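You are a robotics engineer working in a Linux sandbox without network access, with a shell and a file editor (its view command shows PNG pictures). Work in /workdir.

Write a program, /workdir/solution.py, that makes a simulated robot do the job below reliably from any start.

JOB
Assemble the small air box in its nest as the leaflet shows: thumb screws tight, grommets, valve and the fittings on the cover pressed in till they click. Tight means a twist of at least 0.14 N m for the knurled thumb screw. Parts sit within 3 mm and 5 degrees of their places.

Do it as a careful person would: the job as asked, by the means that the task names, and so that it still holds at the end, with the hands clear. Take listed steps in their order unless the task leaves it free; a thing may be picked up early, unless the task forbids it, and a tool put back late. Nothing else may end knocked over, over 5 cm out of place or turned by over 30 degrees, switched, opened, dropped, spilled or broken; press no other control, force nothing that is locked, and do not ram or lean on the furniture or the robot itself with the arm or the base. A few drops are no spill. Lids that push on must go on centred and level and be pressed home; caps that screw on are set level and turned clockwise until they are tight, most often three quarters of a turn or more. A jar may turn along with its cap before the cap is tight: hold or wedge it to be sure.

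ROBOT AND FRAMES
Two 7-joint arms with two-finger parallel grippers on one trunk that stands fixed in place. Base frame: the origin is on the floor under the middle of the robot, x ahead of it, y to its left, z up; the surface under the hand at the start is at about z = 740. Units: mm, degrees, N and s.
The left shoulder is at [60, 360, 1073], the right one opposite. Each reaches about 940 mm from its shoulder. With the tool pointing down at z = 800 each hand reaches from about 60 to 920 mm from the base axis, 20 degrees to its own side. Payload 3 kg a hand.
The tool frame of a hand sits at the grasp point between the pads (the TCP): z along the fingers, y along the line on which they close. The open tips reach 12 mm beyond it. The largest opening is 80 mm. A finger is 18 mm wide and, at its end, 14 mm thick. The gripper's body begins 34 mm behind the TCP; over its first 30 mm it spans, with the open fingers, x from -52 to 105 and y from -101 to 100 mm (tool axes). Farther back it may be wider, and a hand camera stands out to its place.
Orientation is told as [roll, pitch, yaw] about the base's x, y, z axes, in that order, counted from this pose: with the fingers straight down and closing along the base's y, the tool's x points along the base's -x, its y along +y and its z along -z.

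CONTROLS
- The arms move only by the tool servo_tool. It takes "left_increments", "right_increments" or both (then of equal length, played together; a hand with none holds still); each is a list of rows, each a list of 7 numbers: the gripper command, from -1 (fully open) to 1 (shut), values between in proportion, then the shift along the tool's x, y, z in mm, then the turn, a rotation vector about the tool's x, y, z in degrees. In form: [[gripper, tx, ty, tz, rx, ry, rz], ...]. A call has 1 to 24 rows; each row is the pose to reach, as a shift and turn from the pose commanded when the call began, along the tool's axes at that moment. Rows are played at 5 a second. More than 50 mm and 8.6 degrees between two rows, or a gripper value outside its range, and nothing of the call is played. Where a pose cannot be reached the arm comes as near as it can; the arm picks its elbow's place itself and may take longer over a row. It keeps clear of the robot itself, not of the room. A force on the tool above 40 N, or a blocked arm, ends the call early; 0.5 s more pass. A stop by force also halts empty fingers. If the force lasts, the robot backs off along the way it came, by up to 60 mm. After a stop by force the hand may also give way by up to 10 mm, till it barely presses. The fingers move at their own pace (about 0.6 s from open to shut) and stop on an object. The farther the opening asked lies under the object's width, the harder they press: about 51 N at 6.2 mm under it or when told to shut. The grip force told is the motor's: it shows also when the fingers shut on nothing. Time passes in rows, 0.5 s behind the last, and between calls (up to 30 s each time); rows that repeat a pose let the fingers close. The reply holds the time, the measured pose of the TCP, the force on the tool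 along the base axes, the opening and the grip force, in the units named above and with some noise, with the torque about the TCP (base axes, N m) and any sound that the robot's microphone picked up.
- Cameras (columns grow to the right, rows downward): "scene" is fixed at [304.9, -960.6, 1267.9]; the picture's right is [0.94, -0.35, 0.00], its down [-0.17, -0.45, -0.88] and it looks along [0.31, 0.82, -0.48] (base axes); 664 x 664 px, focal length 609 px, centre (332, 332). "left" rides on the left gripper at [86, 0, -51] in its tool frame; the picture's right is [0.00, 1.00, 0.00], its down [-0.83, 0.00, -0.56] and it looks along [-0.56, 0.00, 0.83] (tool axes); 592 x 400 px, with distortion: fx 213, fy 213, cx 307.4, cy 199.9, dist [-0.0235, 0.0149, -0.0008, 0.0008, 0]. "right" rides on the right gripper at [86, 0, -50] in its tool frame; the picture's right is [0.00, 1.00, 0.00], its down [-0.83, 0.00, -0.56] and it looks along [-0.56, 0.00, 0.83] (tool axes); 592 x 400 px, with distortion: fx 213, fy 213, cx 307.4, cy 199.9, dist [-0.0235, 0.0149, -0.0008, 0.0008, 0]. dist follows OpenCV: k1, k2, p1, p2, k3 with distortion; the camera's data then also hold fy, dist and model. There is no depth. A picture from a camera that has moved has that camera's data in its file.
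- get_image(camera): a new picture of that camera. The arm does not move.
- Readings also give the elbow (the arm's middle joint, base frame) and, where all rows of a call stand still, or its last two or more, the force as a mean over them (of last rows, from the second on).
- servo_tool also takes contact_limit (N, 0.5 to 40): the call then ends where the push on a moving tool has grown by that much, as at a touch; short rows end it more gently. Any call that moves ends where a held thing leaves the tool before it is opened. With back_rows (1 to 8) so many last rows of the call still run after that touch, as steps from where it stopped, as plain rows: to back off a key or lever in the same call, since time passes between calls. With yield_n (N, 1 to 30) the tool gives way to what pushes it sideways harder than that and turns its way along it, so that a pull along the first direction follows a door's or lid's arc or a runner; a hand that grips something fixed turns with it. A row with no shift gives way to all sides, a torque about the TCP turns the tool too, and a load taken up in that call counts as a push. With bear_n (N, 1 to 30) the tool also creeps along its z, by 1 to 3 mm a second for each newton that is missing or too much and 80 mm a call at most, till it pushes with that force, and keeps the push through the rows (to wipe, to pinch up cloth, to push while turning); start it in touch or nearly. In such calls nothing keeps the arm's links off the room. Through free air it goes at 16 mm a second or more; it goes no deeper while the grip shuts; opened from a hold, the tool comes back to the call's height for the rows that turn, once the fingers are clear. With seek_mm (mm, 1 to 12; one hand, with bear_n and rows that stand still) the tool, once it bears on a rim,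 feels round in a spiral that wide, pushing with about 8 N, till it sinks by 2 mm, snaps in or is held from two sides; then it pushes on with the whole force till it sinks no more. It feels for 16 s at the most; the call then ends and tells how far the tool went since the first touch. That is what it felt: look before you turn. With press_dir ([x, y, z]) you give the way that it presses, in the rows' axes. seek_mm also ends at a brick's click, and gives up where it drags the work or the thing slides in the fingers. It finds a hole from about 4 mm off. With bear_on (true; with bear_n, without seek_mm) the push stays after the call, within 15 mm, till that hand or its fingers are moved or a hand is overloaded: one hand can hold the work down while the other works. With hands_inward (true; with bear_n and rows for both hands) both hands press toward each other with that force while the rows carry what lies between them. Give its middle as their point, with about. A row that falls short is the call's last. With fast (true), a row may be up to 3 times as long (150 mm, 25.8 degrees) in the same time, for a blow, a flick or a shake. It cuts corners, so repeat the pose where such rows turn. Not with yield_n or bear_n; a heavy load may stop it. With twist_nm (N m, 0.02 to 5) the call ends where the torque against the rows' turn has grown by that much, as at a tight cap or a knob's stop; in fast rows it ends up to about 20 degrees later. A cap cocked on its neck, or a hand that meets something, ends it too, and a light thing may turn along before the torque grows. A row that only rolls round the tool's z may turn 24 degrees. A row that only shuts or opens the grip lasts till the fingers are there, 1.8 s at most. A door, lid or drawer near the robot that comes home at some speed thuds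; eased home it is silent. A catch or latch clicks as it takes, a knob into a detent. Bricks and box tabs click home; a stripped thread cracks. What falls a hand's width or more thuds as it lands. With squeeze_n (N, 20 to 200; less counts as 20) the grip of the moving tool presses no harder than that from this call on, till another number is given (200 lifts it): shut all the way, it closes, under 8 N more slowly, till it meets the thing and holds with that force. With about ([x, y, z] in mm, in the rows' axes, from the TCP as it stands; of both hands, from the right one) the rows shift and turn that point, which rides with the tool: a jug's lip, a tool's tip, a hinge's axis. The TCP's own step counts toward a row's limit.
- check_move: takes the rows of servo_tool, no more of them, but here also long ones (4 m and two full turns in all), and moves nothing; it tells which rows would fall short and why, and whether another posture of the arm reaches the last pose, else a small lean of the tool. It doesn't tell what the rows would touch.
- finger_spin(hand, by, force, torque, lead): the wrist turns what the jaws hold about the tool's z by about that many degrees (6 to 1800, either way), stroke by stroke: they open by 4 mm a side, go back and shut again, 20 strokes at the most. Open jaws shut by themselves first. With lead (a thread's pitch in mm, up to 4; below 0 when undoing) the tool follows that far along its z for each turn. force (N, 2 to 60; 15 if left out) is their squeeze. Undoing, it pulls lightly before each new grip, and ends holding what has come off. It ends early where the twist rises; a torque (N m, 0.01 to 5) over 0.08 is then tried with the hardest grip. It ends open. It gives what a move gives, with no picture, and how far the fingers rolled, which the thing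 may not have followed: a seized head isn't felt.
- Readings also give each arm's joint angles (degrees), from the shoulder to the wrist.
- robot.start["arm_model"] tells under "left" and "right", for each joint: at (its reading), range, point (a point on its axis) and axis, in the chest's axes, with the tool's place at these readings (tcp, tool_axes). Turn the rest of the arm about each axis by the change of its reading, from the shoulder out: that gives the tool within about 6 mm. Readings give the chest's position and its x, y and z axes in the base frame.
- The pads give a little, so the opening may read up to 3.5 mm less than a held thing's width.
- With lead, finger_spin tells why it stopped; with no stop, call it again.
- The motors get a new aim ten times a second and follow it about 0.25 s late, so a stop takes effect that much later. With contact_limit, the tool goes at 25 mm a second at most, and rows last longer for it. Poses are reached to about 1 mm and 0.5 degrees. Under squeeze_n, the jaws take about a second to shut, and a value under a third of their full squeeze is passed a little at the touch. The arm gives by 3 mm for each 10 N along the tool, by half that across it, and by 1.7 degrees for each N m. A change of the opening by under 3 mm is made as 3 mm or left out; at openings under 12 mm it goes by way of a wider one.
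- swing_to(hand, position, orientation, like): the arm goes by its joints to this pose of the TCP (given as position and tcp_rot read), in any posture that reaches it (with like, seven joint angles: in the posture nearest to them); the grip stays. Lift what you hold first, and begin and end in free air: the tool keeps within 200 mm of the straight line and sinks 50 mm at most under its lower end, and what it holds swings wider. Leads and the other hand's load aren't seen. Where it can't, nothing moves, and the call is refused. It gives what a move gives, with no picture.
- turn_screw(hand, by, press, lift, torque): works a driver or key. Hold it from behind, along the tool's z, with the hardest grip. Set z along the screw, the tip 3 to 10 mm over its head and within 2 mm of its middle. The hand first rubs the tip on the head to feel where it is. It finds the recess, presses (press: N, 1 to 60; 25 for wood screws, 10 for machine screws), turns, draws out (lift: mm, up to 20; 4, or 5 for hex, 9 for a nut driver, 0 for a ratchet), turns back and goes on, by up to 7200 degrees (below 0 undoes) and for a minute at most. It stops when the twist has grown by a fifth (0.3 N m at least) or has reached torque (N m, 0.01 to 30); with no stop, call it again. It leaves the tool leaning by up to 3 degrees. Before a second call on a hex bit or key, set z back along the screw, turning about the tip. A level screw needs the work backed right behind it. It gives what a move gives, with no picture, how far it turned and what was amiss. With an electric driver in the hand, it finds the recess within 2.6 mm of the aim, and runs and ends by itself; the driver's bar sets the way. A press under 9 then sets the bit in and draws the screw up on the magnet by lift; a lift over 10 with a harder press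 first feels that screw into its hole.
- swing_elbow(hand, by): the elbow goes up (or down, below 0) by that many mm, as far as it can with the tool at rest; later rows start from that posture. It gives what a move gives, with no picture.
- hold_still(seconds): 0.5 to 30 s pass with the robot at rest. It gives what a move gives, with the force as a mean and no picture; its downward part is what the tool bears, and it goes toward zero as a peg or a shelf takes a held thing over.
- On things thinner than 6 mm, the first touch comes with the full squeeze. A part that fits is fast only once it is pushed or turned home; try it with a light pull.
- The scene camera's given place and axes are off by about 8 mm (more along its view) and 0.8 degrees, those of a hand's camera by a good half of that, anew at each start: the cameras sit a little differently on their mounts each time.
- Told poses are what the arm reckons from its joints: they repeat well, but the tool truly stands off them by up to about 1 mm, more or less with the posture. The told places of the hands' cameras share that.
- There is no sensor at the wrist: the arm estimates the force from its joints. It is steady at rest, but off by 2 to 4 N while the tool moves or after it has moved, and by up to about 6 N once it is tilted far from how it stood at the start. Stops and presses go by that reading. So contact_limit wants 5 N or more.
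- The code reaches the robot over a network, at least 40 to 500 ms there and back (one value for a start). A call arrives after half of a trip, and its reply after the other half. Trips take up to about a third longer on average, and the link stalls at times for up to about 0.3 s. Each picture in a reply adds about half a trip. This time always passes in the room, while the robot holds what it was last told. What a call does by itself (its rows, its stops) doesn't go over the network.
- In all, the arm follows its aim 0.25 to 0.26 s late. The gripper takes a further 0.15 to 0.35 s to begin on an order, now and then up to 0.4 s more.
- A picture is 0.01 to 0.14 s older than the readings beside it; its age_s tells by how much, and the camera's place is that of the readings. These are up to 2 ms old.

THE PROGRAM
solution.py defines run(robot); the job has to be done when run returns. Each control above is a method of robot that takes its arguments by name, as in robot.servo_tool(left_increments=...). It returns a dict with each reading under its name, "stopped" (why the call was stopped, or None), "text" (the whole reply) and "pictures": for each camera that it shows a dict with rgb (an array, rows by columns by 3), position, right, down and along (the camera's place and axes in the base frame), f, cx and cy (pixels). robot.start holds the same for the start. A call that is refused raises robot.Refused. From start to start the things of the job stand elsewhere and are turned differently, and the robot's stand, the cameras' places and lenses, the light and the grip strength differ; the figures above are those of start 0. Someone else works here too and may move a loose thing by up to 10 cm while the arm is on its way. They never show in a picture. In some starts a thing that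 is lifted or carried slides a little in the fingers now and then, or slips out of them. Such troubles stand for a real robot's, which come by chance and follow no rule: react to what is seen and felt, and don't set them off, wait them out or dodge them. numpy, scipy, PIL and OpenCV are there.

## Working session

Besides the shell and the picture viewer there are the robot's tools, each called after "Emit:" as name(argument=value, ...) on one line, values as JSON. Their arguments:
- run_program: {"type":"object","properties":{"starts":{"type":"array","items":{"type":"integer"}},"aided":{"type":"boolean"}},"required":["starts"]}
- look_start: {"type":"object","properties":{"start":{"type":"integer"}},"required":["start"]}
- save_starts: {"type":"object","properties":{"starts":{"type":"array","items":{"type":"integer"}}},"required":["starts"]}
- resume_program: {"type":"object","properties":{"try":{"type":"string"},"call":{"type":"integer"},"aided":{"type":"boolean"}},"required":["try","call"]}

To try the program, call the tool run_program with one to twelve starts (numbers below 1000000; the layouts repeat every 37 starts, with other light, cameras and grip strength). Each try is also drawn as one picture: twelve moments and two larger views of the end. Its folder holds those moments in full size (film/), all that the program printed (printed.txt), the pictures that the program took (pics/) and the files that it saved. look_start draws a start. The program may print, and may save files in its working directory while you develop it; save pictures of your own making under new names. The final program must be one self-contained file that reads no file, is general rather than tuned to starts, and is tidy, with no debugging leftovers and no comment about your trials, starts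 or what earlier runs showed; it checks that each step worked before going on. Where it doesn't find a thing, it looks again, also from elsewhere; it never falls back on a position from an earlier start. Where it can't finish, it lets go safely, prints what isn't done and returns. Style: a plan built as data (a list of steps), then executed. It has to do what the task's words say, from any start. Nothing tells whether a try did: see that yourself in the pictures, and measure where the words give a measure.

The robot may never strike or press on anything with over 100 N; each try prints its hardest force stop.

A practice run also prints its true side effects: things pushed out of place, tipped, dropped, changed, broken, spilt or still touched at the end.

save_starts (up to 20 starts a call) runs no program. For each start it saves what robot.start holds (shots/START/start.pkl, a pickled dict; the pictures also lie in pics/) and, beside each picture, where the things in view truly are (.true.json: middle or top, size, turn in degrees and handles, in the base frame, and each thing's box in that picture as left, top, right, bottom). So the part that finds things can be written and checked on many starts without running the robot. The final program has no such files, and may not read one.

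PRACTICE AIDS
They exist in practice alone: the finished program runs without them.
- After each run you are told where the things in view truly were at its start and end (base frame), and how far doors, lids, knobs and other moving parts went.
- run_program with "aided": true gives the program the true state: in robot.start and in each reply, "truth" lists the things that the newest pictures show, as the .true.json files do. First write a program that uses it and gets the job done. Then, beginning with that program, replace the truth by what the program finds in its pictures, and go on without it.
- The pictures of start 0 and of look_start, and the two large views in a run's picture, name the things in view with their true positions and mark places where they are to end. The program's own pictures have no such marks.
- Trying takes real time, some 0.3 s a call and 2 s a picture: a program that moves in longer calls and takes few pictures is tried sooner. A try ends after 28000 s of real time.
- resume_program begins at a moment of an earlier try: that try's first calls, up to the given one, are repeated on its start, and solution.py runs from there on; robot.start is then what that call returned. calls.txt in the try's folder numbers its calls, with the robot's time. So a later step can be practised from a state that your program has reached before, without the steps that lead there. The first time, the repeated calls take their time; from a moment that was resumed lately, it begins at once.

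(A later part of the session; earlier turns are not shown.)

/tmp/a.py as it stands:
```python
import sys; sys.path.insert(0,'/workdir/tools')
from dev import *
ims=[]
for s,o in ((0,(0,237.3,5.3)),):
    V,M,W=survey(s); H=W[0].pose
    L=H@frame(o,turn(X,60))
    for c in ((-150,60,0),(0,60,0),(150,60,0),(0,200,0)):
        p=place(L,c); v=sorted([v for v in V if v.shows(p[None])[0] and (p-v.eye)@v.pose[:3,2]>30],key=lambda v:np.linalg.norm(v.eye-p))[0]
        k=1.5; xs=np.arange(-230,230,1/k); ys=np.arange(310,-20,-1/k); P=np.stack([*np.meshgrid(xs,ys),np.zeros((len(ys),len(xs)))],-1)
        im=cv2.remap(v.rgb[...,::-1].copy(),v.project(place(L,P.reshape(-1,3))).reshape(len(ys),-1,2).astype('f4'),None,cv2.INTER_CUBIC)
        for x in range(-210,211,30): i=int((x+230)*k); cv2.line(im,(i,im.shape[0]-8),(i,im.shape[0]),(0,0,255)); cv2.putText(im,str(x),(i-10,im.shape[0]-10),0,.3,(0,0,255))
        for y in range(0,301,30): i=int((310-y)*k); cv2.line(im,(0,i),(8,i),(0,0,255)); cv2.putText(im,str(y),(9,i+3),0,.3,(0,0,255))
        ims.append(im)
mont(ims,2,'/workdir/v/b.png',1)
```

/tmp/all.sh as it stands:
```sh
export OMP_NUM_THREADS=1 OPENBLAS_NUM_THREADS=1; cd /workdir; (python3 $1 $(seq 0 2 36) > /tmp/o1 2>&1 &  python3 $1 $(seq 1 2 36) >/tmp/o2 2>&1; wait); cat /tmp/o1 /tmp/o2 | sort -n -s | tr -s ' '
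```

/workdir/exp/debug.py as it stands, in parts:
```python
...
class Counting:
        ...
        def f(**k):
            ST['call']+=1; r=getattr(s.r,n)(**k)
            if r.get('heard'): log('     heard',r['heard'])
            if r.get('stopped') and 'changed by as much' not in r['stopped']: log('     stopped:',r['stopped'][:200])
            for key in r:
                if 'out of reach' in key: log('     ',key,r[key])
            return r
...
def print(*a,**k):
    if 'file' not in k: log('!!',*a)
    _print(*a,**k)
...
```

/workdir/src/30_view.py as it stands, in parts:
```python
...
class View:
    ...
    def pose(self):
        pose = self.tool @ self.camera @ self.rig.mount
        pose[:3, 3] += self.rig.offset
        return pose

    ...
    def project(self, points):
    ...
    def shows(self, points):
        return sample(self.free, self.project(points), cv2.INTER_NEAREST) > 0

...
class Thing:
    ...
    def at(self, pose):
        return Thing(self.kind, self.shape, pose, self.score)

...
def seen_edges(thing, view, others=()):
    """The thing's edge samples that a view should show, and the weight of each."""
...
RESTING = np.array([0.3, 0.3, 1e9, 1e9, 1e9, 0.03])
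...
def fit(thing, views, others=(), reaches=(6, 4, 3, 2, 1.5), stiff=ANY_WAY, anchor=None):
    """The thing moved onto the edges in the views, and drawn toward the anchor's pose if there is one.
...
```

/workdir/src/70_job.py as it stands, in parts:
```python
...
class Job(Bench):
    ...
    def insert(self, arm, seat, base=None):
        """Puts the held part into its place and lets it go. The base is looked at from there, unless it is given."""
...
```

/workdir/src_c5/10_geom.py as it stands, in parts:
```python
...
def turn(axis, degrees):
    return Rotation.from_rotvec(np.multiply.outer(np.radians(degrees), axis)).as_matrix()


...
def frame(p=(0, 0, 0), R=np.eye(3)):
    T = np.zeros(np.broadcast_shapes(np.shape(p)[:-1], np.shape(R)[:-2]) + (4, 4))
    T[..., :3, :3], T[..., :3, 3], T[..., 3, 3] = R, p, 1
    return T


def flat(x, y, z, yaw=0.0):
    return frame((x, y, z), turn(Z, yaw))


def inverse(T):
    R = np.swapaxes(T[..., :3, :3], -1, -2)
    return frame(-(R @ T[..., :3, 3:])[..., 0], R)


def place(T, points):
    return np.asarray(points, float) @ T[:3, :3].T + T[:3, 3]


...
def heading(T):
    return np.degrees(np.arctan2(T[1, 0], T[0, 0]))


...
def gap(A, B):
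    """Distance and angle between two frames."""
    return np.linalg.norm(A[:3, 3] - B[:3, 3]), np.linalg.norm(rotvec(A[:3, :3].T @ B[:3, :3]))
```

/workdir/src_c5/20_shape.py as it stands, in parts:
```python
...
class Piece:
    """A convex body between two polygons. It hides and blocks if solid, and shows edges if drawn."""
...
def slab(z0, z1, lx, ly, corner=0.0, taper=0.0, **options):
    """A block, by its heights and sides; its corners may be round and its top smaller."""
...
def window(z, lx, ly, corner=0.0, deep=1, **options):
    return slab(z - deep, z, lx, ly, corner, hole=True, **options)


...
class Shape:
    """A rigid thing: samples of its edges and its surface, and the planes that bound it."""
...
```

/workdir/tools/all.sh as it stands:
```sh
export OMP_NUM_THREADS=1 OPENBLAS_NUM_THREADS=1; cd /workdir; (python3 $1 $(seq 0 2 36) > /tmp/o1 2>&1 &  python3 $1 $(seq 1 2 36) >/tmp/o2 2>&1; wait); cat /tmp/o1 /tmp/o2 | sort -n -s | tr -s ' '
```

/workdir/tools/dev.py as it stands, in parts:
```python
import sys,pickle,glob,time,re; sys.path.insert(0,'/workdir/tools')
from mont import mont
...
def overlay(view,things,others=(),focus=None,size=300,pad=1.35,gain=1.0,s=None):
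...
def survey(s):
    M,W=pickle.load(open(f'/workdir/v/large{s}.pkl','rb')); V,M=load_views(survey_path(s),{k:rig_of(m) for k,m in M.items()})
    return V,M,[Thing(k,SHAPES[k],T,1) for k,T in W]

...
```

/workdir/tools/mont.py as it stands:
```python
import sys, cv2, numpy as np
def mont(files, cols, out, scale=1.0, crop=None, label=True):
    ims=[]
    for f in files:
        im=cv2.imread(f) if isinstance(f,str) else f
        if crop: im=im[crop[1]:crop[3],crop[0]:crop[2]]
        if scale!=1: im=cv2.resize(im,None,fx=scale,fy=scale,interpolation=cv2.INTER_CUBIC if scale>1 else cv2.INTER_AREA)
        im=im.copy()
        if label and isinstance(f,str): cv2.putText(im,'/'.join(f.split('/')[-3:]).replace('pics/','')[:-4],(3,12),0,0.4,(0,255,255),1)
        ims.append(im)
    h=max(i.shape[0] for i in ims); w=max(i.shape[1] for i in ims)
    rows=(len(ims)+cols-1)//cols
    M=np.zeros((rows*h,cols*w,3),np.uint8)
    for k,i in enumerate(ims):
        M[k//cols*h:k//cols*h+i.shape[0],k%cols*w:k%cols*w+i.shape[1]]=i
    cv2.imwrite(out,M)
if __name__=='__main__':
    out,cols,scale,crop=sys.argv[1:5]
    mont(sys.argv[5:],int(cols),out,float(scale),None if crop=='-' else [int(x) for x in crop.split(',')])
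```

View /workdir/v/b.png

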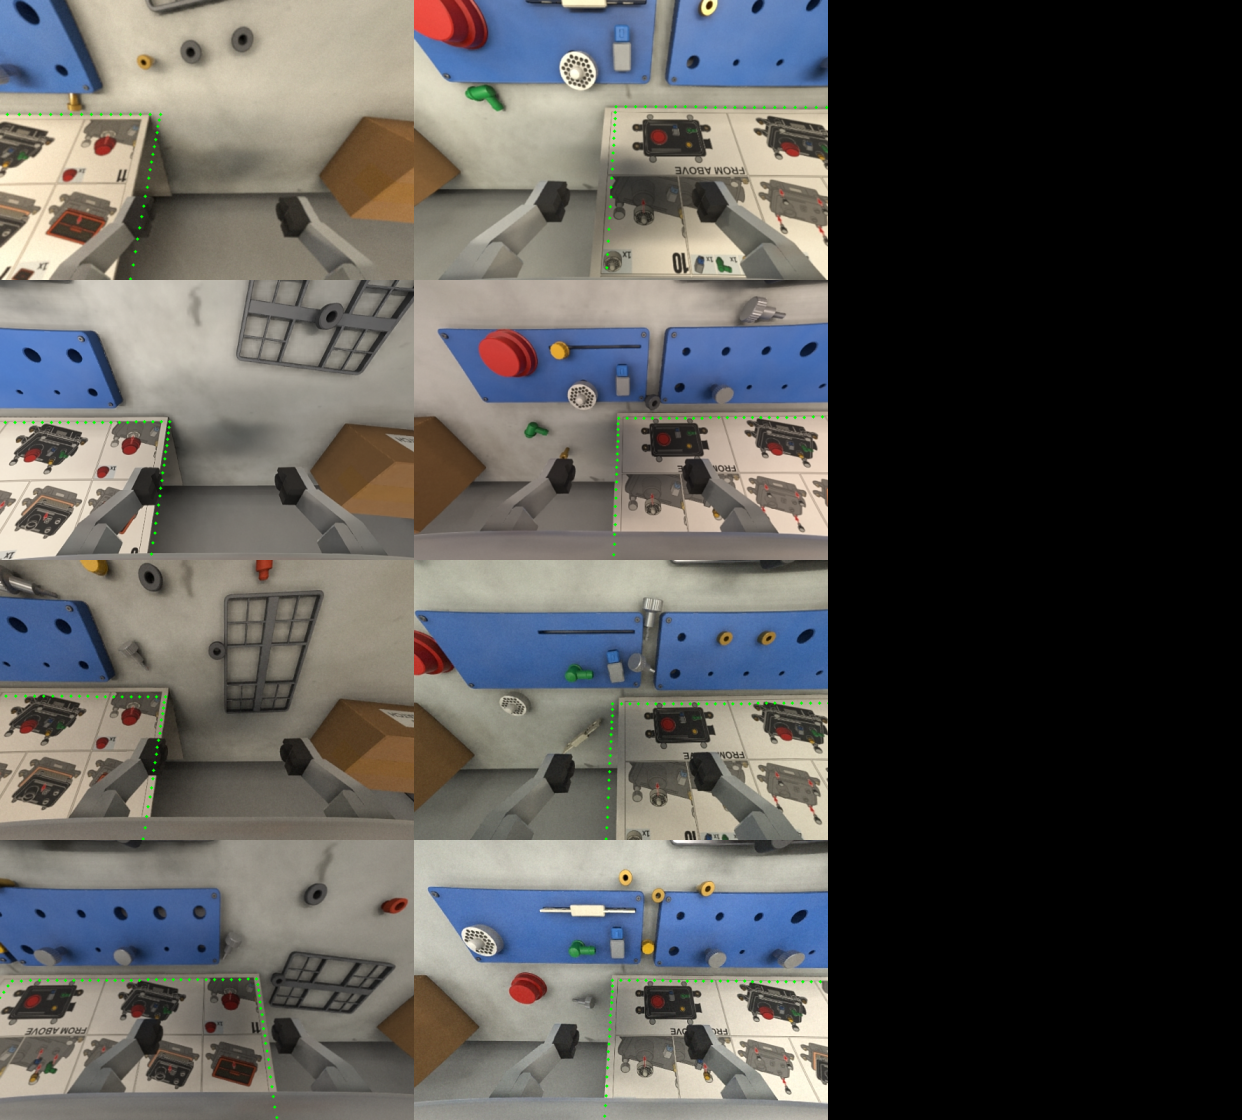

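```bash
cd /workdir && export OMP_NUM_THREADS=1 OPENBLAS_NUM_THREADS=1 && sed -i 's/(0,200,0))/(-200,130,0))/' /tmp/a.py && python3 /tmp/a.py
```

```text
(no output)
```

View /workdir/v/b.png

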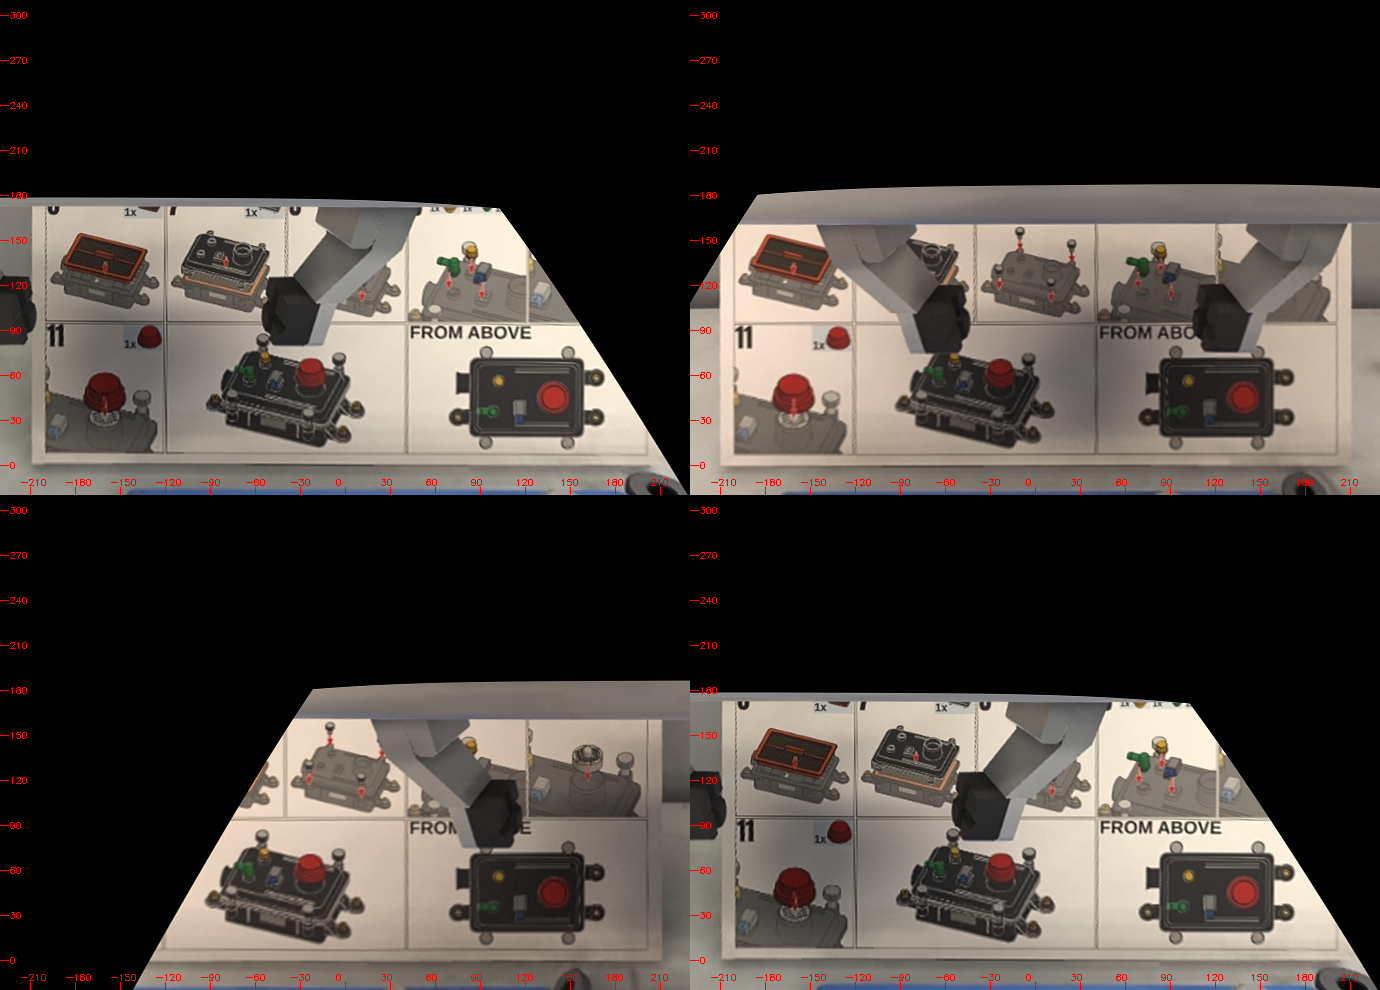

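```bash
cd /workdir && export OMP_NUM_THREADS=1 OPENBLAS_NUM_THREADS=1 && cat > tools/leaf.py <<'EOF'
import sys; sys.path.insert(0,'/workdir/tools')
from dev import *
def strip(y0, y1, z): return np.array([(210, y1, z), (-210, y1, z), (-210, y0, z), (210, y0, z)])
sheet=frame((0,0,5.3),turn(X,60))
sh=Shape([Piece(strip(-2.5,200,0),strip(149,153,262.5),drawn=False),window(0,420,297,at=(0,148.5),T=sheet),window(0,402,87,at=(0,51.5),T=sheet),window(0,160.8,87,at=(-40.2,51.5),T=sheet)],8)
for s in map(int,sys.argv[1:]):
    V,M,W=survey(s); H=W[0].pose; t0=time.process_time()
    t=Thing('leaflet',sh,H@flat(0,240,0)); vs=[v for v in V if np.linalg.norm(v.eye-place(t.pose,(0,20,40)))<330 and v.shows(place(t.pose,[(0,20,40.)]))[0]]
    vs=sorted(vs,key=lambda v:-len(seen_edges(t,v)[0]))[:6]
    fs=[fit(t.at(t.pose@flat(x,y,0)),vs,(),(8,6,4,3,2,1.5),RESTING) for x in(-16,-8,0,8,16) for y in (-14,-7,0,7,14)]
    b=max(fs,key=lambda t:t.score); T=inverse(H)@b.pose
    sec=max([f.score for f in fs if gap(f.pose,b.pose)[0]>3]+[0])
    print(s,T[:2,3].round(1),'yaw %.1f score %.2f second %.2f n%d hits %d'%(heading(T),b.score,sec,len(vs),sum(gap(f.pose,b.pose)[0]<2 for f in fs)),'%.1fs'%(time.process_time()-t0),(inverse(H)@W[1].pose)[:2,3].round(1),flush=True)
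    L=b.pose@sheet; p=place(L,(120,45,0)); v=sorted([v for v in V if v.shows(p[None])[0] and (p-v.eye)@v.pose[:3,2]>30],key=lambda v:-v.shows(place(L,[(x,y,0) for x in (70,95,120,145,170) for y in(15,45,75)])).sum()*1000+np.linalg.norm(v.eye-p))[0]
    k=1.2; xs=np.arange(50,215,1/k); ys=np.arange(100,-5,-1/k); P=np.stack([*np.meshgrid(xs,ys),np.zeros((len(ys),len(xs)))],-1)
    im=cv2.remap(v.rgb[...,::-1].copy(),v.project(place(L,P.reshape(-1,3))).reshape(len(ys),-1,2).astype('f4'),None,cv2.INTER_CUBIC); cv2.putText(im,str(s),(150,30),0,.5,(0,0,255)); cv2.imwrite(f'/tmp/leaf{s}.png',im)
    pickle.dump(b.pose,open(f'/workdir/v/leaf{s}.pkl','wb'))
EOF
bash tools/all.sh tools/leaf.py; python3 -c "
import sys; sys.path.insert(0,'tools')
from mont import mont; import cv2
mont([cv2.imread(f'/tmp/leaf{s}.png') for s in range(37)],7,'v/b.png',1)"
```

```text
0 [ 1.1 238.1] yaw -0.1 score 0.69 second 0.61 n3 hits 4 0.5s [ 0.1 -0.4]
1 [ 20.2 234.3] yaw 0.4 score 0.68 second 0.61 n6 hits 2 0.8s [-0.1 -0.2]
2 [ 4.4 236.3] yaw -1.8 score 0.63 second 0.54 n5 hits 4 0.7s [-0.1 -0.3]
3 [ -0.2 237.1] yaw 0.1 score 0.68 second 0.61 n3 hits 6 0.4s [-0.2 -0.4]
4 [ -0.4 237. ] yaw 0.1 score 0.60 second 0.53 n4 hits 3 0.5s [ 0.2 -0.1]
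5 [-14.7 239.2] yaw -0.1 score 0.70 second 0.59 n4 hits 2 0.5s [ 0.2 -0.3]
6 [ 0.1 238.3] yaw 0.1 score 0.66 second 0.58 n5 hits 1 0.6s [ 0.2 -0.2]
7 [ -0.4 237.8] yaw 0.1 score 0.65 second 0.59 n6 hits 2 0.7s [ 0.1 -0.2]
8 [ 15.6 234. ] yaw -1.3 score 0.66 second 0.57 n4 hits 1 0.6s [-0.1 -0.3]
9 [ 12.8 249.7] yaw -0.5 score 0.54 second 0.47 n6 hits 1 0.8s [ 0. -0.1]
10 [ -0. 236.9] yaw 0.1 score 0.72 second 0.62 n4 hits 4 0.6s [-0.4 -0.2]
11 [ 0.5 238.8] yaw 0.0 score 0.75 second 0.64 n4 hits 2 0.6s [ 0.1 -0.2]
12 [ -0.3 237.6] yaw 0.1 score 0.70 second 0.62 n4 hits 2 0.5s [-0. -0.2]
13 [ 1.1 237.8] yaw 0.1 score 0.66 second 0.57 n4 hits 1 0.6s [ 0.2 -0.2]
14 [ 13.4 244.6] yaw -0.9 score 0.61 second 0.54 n6 hits 2 0.8s [ 0.1 -0.2]
15 [ -2. 238.7] yaw 0.0 score 0.71 second 0.62 n4 hits 2 0.6s [ 0.2 -0.3]
16 [-11.2 232.5] yaw 0.5 score 0.71 second 0.59 n3 hits 3 0.4s [ 0.4 -0.3]
17 [ 1.1 236.8] yaw 0.1 score 0.69 second 0.62 n4 hits 3 0.6s [-0. -0.2]
18 [ 8.7 240.4] yaw 2.0 score 0.51 second 0.46 n6 hits 2 0.8s [ 0. -0.3]
19 [-20.5 243.8] yaw -0.4 score 0.59 second 0.50 n6 hits 2 0.8s [-0.1 -0. ]
20 [ 0.2 239.2] yaw 0.1 score 0.65 second 0.58 n6 hits 1 0.8s [-0.1 0.1]
21 [ -0.8 237.3] yaw 0.1 score 0.69 second 0.57 n6 hits 3 0.8s [-0. -0.2]
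22 [ 2.1 242.7] yaw -1.6 score 0.68 second 0.60 n6 hits 4 0.8s [ 0.2 -0.3]
23 [ -1.3 238.3] yaw 0.0 score 0.56 second 0.49 n6 hits 2 0.8s [ 0.1 -0.3]
24 [ -0. 238.3] yaw -0.0 score 0.74 second 0.64 n4 hits 3 0.5s [-0.1 -0.4]
25 [ 2.1 241.1] yaw 0.3 score 0.68 second 0.59 n5 hits 5 0.7s [ 0.2 -0.3]
26 [ 8. 236.5] yaw 1.5 score 0.64 second 0.56 n4 hits 4 0.6s [ 0.1 -0.2]
27 [ -2. 247.8] yaw 0.3 score 0.52 second 0.44 n4 hits 4 0.6s [ 0.2 -0.4]
28 [ 13.9 231.7] yaw -0.7 score 0.54 second 0.41 n3 hits 2 0.4s [-0.2 -0.6]
29 [ -1.4 237.2] yaw 0.0 score 0.56 second 0.52 n5 hits 1 0.7s [ 0. -0.2]
30 [ 5.1 241.2] yaw -1.0 score 0.70 second 0.62 n6 hits 4 0.8s [ 0.1 -0.1]
31 [ 26. 236.1] yaw 2.2 score 0.62 second 0.55 n3 hits 2 0.4s [-0. -0.2]
32 [ 0.1 237.8] yaw -0.0 score 0.67 second 0.60 n6 hits 3 0.7s [ 0.1 -0.1]
33 [ -0.4 237.8] yaw 0.0 score 0.72 second 0.61 n3 hits 4 0.5s [ 0.2 -0.2]
34 [ -2.1 245.7] yaw -0.2 score 0.68 second 0.59 n3 hits 2 0.4s [ 0.1 -0.4]
35 [ -1.5 239.5] yaw -1.3 score 0.73 second 0.63 n3 hits 3 0.4s [ 0. -0.3]
36 [ -2.3 242.4] yaw 2.0 score 0.68 second 0.57 n6 hits 4 0.8s [-0.2 -0. ]
```

View /workdir/v/b.png

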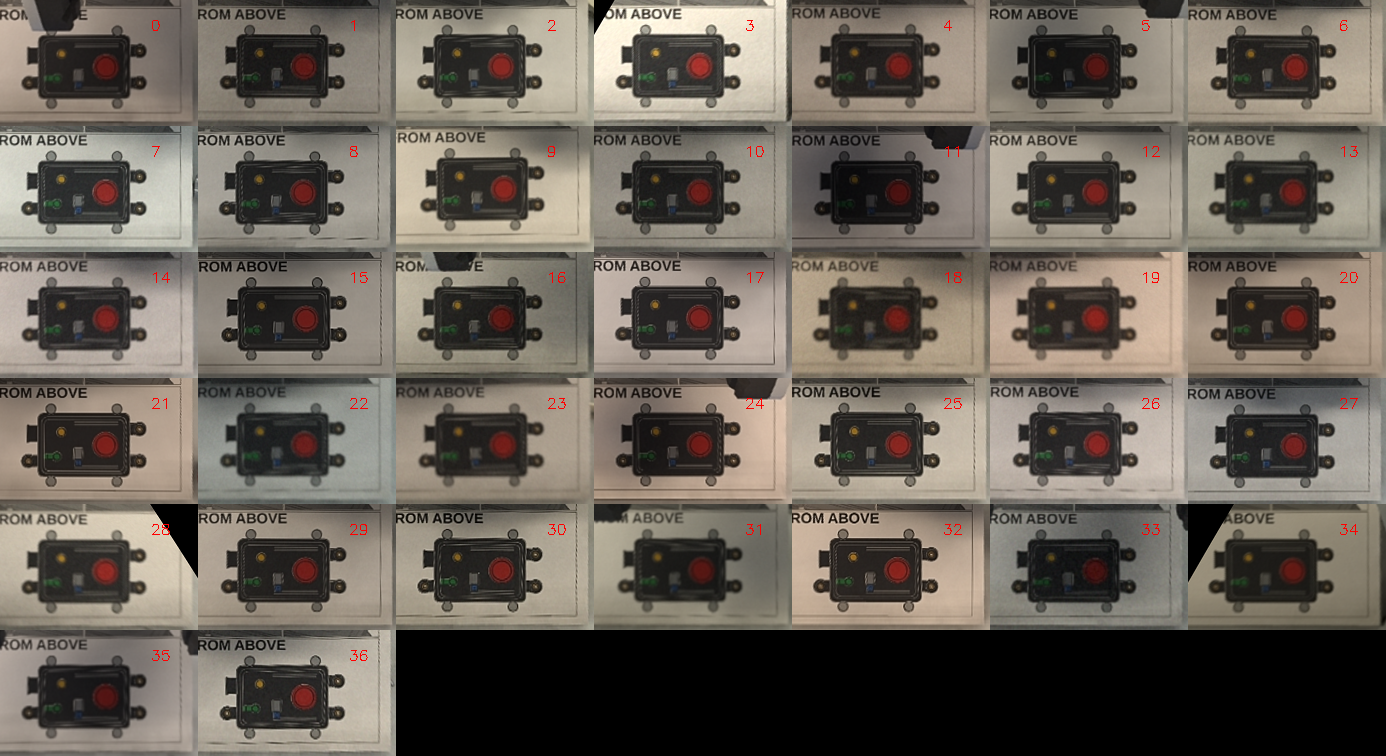

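```bash
cd /workdir && export OMP_NUM_THREADS=1 OPENBLAS_NUM_THREADS=1 && cat > tools/cart.py <<'EOF'
import sys; sys.path.insert(0,'/workdir/tools')
from dev import *
C=[(Shape([slab(0, 119, 142, 180)],6),flat(610.3, 321.5, 0, 93.7)),(Shape([slab(0, 85, 130, 200)],6),flat(-601.2, 330.8, 0, 83))]
for s in map(int,sys.argv[1:]):
    V,M,W=survey(s); H=W[0].pose; out=[]
    for n,(sh,T0) in enumerate(C):
        t=Thing('c',sh,H@T0); vs=sorted([v for v in V if np.linalg.norm(v.eye-t.middle)<520],key=lambda v:-len(seen_edges(t,v)[0])/np.linalg.norm(v.eye-t.middle))[:4]
        fs=[fit(t.at(t.pose@flat(x,y,0,a)),vs,(),(10,8,6,4,3,2,1.5),RESTING) for x in(-20,0,20) for y in (-20,0,20) for a in (-8,0,8)]
        b=max(fs,key=lambda t:t.score); T=inverse(t.pose)@b.pose; out.append(f'{T[:2,3].round()} {heading(T):.0f} s{b.score:.2f} (nominal {fit(t,vs,(),(2,1.5),RESTING).score:.2f})')
        if vs: cv2.imwrite(f'/tmp/cart{n}_{s}.png',overlay(vs[0],[t],size=150,pad=1.5))
    print(s,*out,flush=True)
EOF
bash tools/all.sh tools/cart.py; python3 -c "
import sys; sys.path.insert(0,'tools')
from mont import mont; import cv2
mont([im for n in (0,1) for s in range(20) for im in [cv2.imread(f'/tmp/cart{n}_{s}.png')] if im is not None],10,'v/b.png',1)"
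```

```text
0 [ 2. -1.] 0 s0.67 (nominal 0.67) [ 2. -1.] -0 s0.69 (nominal 0.69)
1 [0. 0.] 0 s0.61 (nominal 0.60) [-1. -0.] -0 s0.57 (nominal 0.57)
2 [0. 1.] 0 s0.58 (nominal 0.57) [-2. -0.] -0 s0.57 (nominal 0.57)
3 [-0. -0.] 0 s0.68 (nominal 0.68) [-1. -1.] -0 s0.61 (nominal 0.61)
4 [-0. -1.] 0 s0.59 (nominal 0.59) [-2. -2.] 0 s0.54 (nominal 0.53)
5 [1. 1.] 0 s0.67 (nominal 0.65) [1. 0.] -0 s0.67 (nominal 0.67)
6 [ 1. -1.] 0 s0.55 (nominal 0.55) [-1. -2.] 0 s0.58 (nominal 0.57)
7 [0. 1.] 0 s0.68 (nominal 0.68) [-1. 0.] -0 s0.58 (nominal 0.57)
8 [-0. -1.] -0 s0.64 (nominal 0.64) [ 0. -2.] -0 s0.58 (nominal 0.58)
9 [ 3. -0.] 0 s0.53 (nominal 0.23) [ 1. -0.] -0 s0.49 (nominal 0.49)
10 [0. 1.] 0 s0.58 (nominal 0.57) [-1. -1.] 0 s0.59 (nominal 0.59)
11 [ 2. -1.] 0 s0.69 (nominal 0.68) [ 1. -1.] 0 s0.67 (nominal 0.66)
12 [0. 1.] 0 s0.63 (nominal 0.63) [-0. 1.] -0 s0.61 (nominal 0.61)
13 [ 1. -1.] -0 s0.63 (nominal 0.62) [-0. -1.] -0 s0.57 (nominal 0.57)
14 [0. 0.] 0 s0.62 (nominal 0.61) [-1. -1.] -0 s0.57 (nominal 0.57)
15 [1. 1.] 0 s0.64 (nominal 0.64) [0. 0.] -0 s0.57 (nominal 0.57)
16 [ 2. -0.] 0 s0.69 (nominal 0.69) [ 1. -3.] 0 s0.66 (nominal 0.65)
17 [-0. -0.] 0 s0.61 (nominal 0.61) [-1. -1.] 0 s0.60 (nominal 0.60)
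18 [0. 0.] 0 s0.58 (nominal 0.57) [-1. -1.] -0 s0.59 (nominal 0.59)
19 [1. 0.] 0 s0.56 (nominal 0.56) [-0. 0.] -0 s0.59 (nominal 0.58)
20 [ 1. -1.] 0 s0.60 (nominal 0.60) [ 1. -1.] -0 s0.55 (nominal 0.55)
21 [0. 1.] 0 s0.62 (nominal 0.61) [-1. 0.] -0 s0.56 (nominal 0.56)
22 [0. 0.] 0 s0.58 (nominal 0.58) [-1. -1.] -0 s0.69 (nominal 0.69)
23 [1. 1.] 1 s0.70 (nominal 0.69) [1. 2.] -0 s0.66 (nominal 0.65)
24 [1. 0.] 0 s0.69 (nominal 0.69) [1. 0.] 0 s0.66 (nominal 0.66)
25 [-1. -1.] 0 s0.50 (nominal 0.50) [-3. -2.] 0 s0.59 (nominal 0.57)
26 [-0. -1.] -0 s0.55 (nominal 0.53) [-2. -1.] -0 s0.56 (nominal 0.55)
27 [ 1. -0.] 0 s0.54 (nominal 0.54) [ 1. -2.] 0 s0.58 (nominal 0.56)
28 [1. 1.] 0 s0.58 (nominal 0.58) [-2. 0.] 0 s0.64 (nominal 0.64)
29 [0. 0.] 0 s0.62 (nominal 0.62) [-2. -1.] -0 s0.41 (nominal 0.30)
30 [0. 1.] 0 s0.67 (nominal 0.67) [-1. -0.] -0 s0.55 (nominal 0.54)
31 [ 1. -0.] 0 s0.59 (nominal 0.59) [-1. 0.] -0 s0.62 (nominal 0.62)
32 [-0. 0.] 0 s0.62 (nominal 0.62) [0. 0.] -0 s0.57 (nominal 0.57)
33 [1. 0.] 0 s0.67 (nominal 0.67) [ 0. -0.] -0 s0.58 (nominal 0.58)
34 [1. 1.] 0 s0.65 (nominal 0.65) [2. 0.] -0 s0.65 (nominal 0.65)
35 [ 0. -1.] 0 s0.68 (nominal 0.68) [ 1. -2.] -0 s0.61 (nominal 0.61)
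36 [1. 0.] 0 s0.61 (nominal 0.60) [ 1. -0.] -0 s0.64 (nominal 0.64)
```

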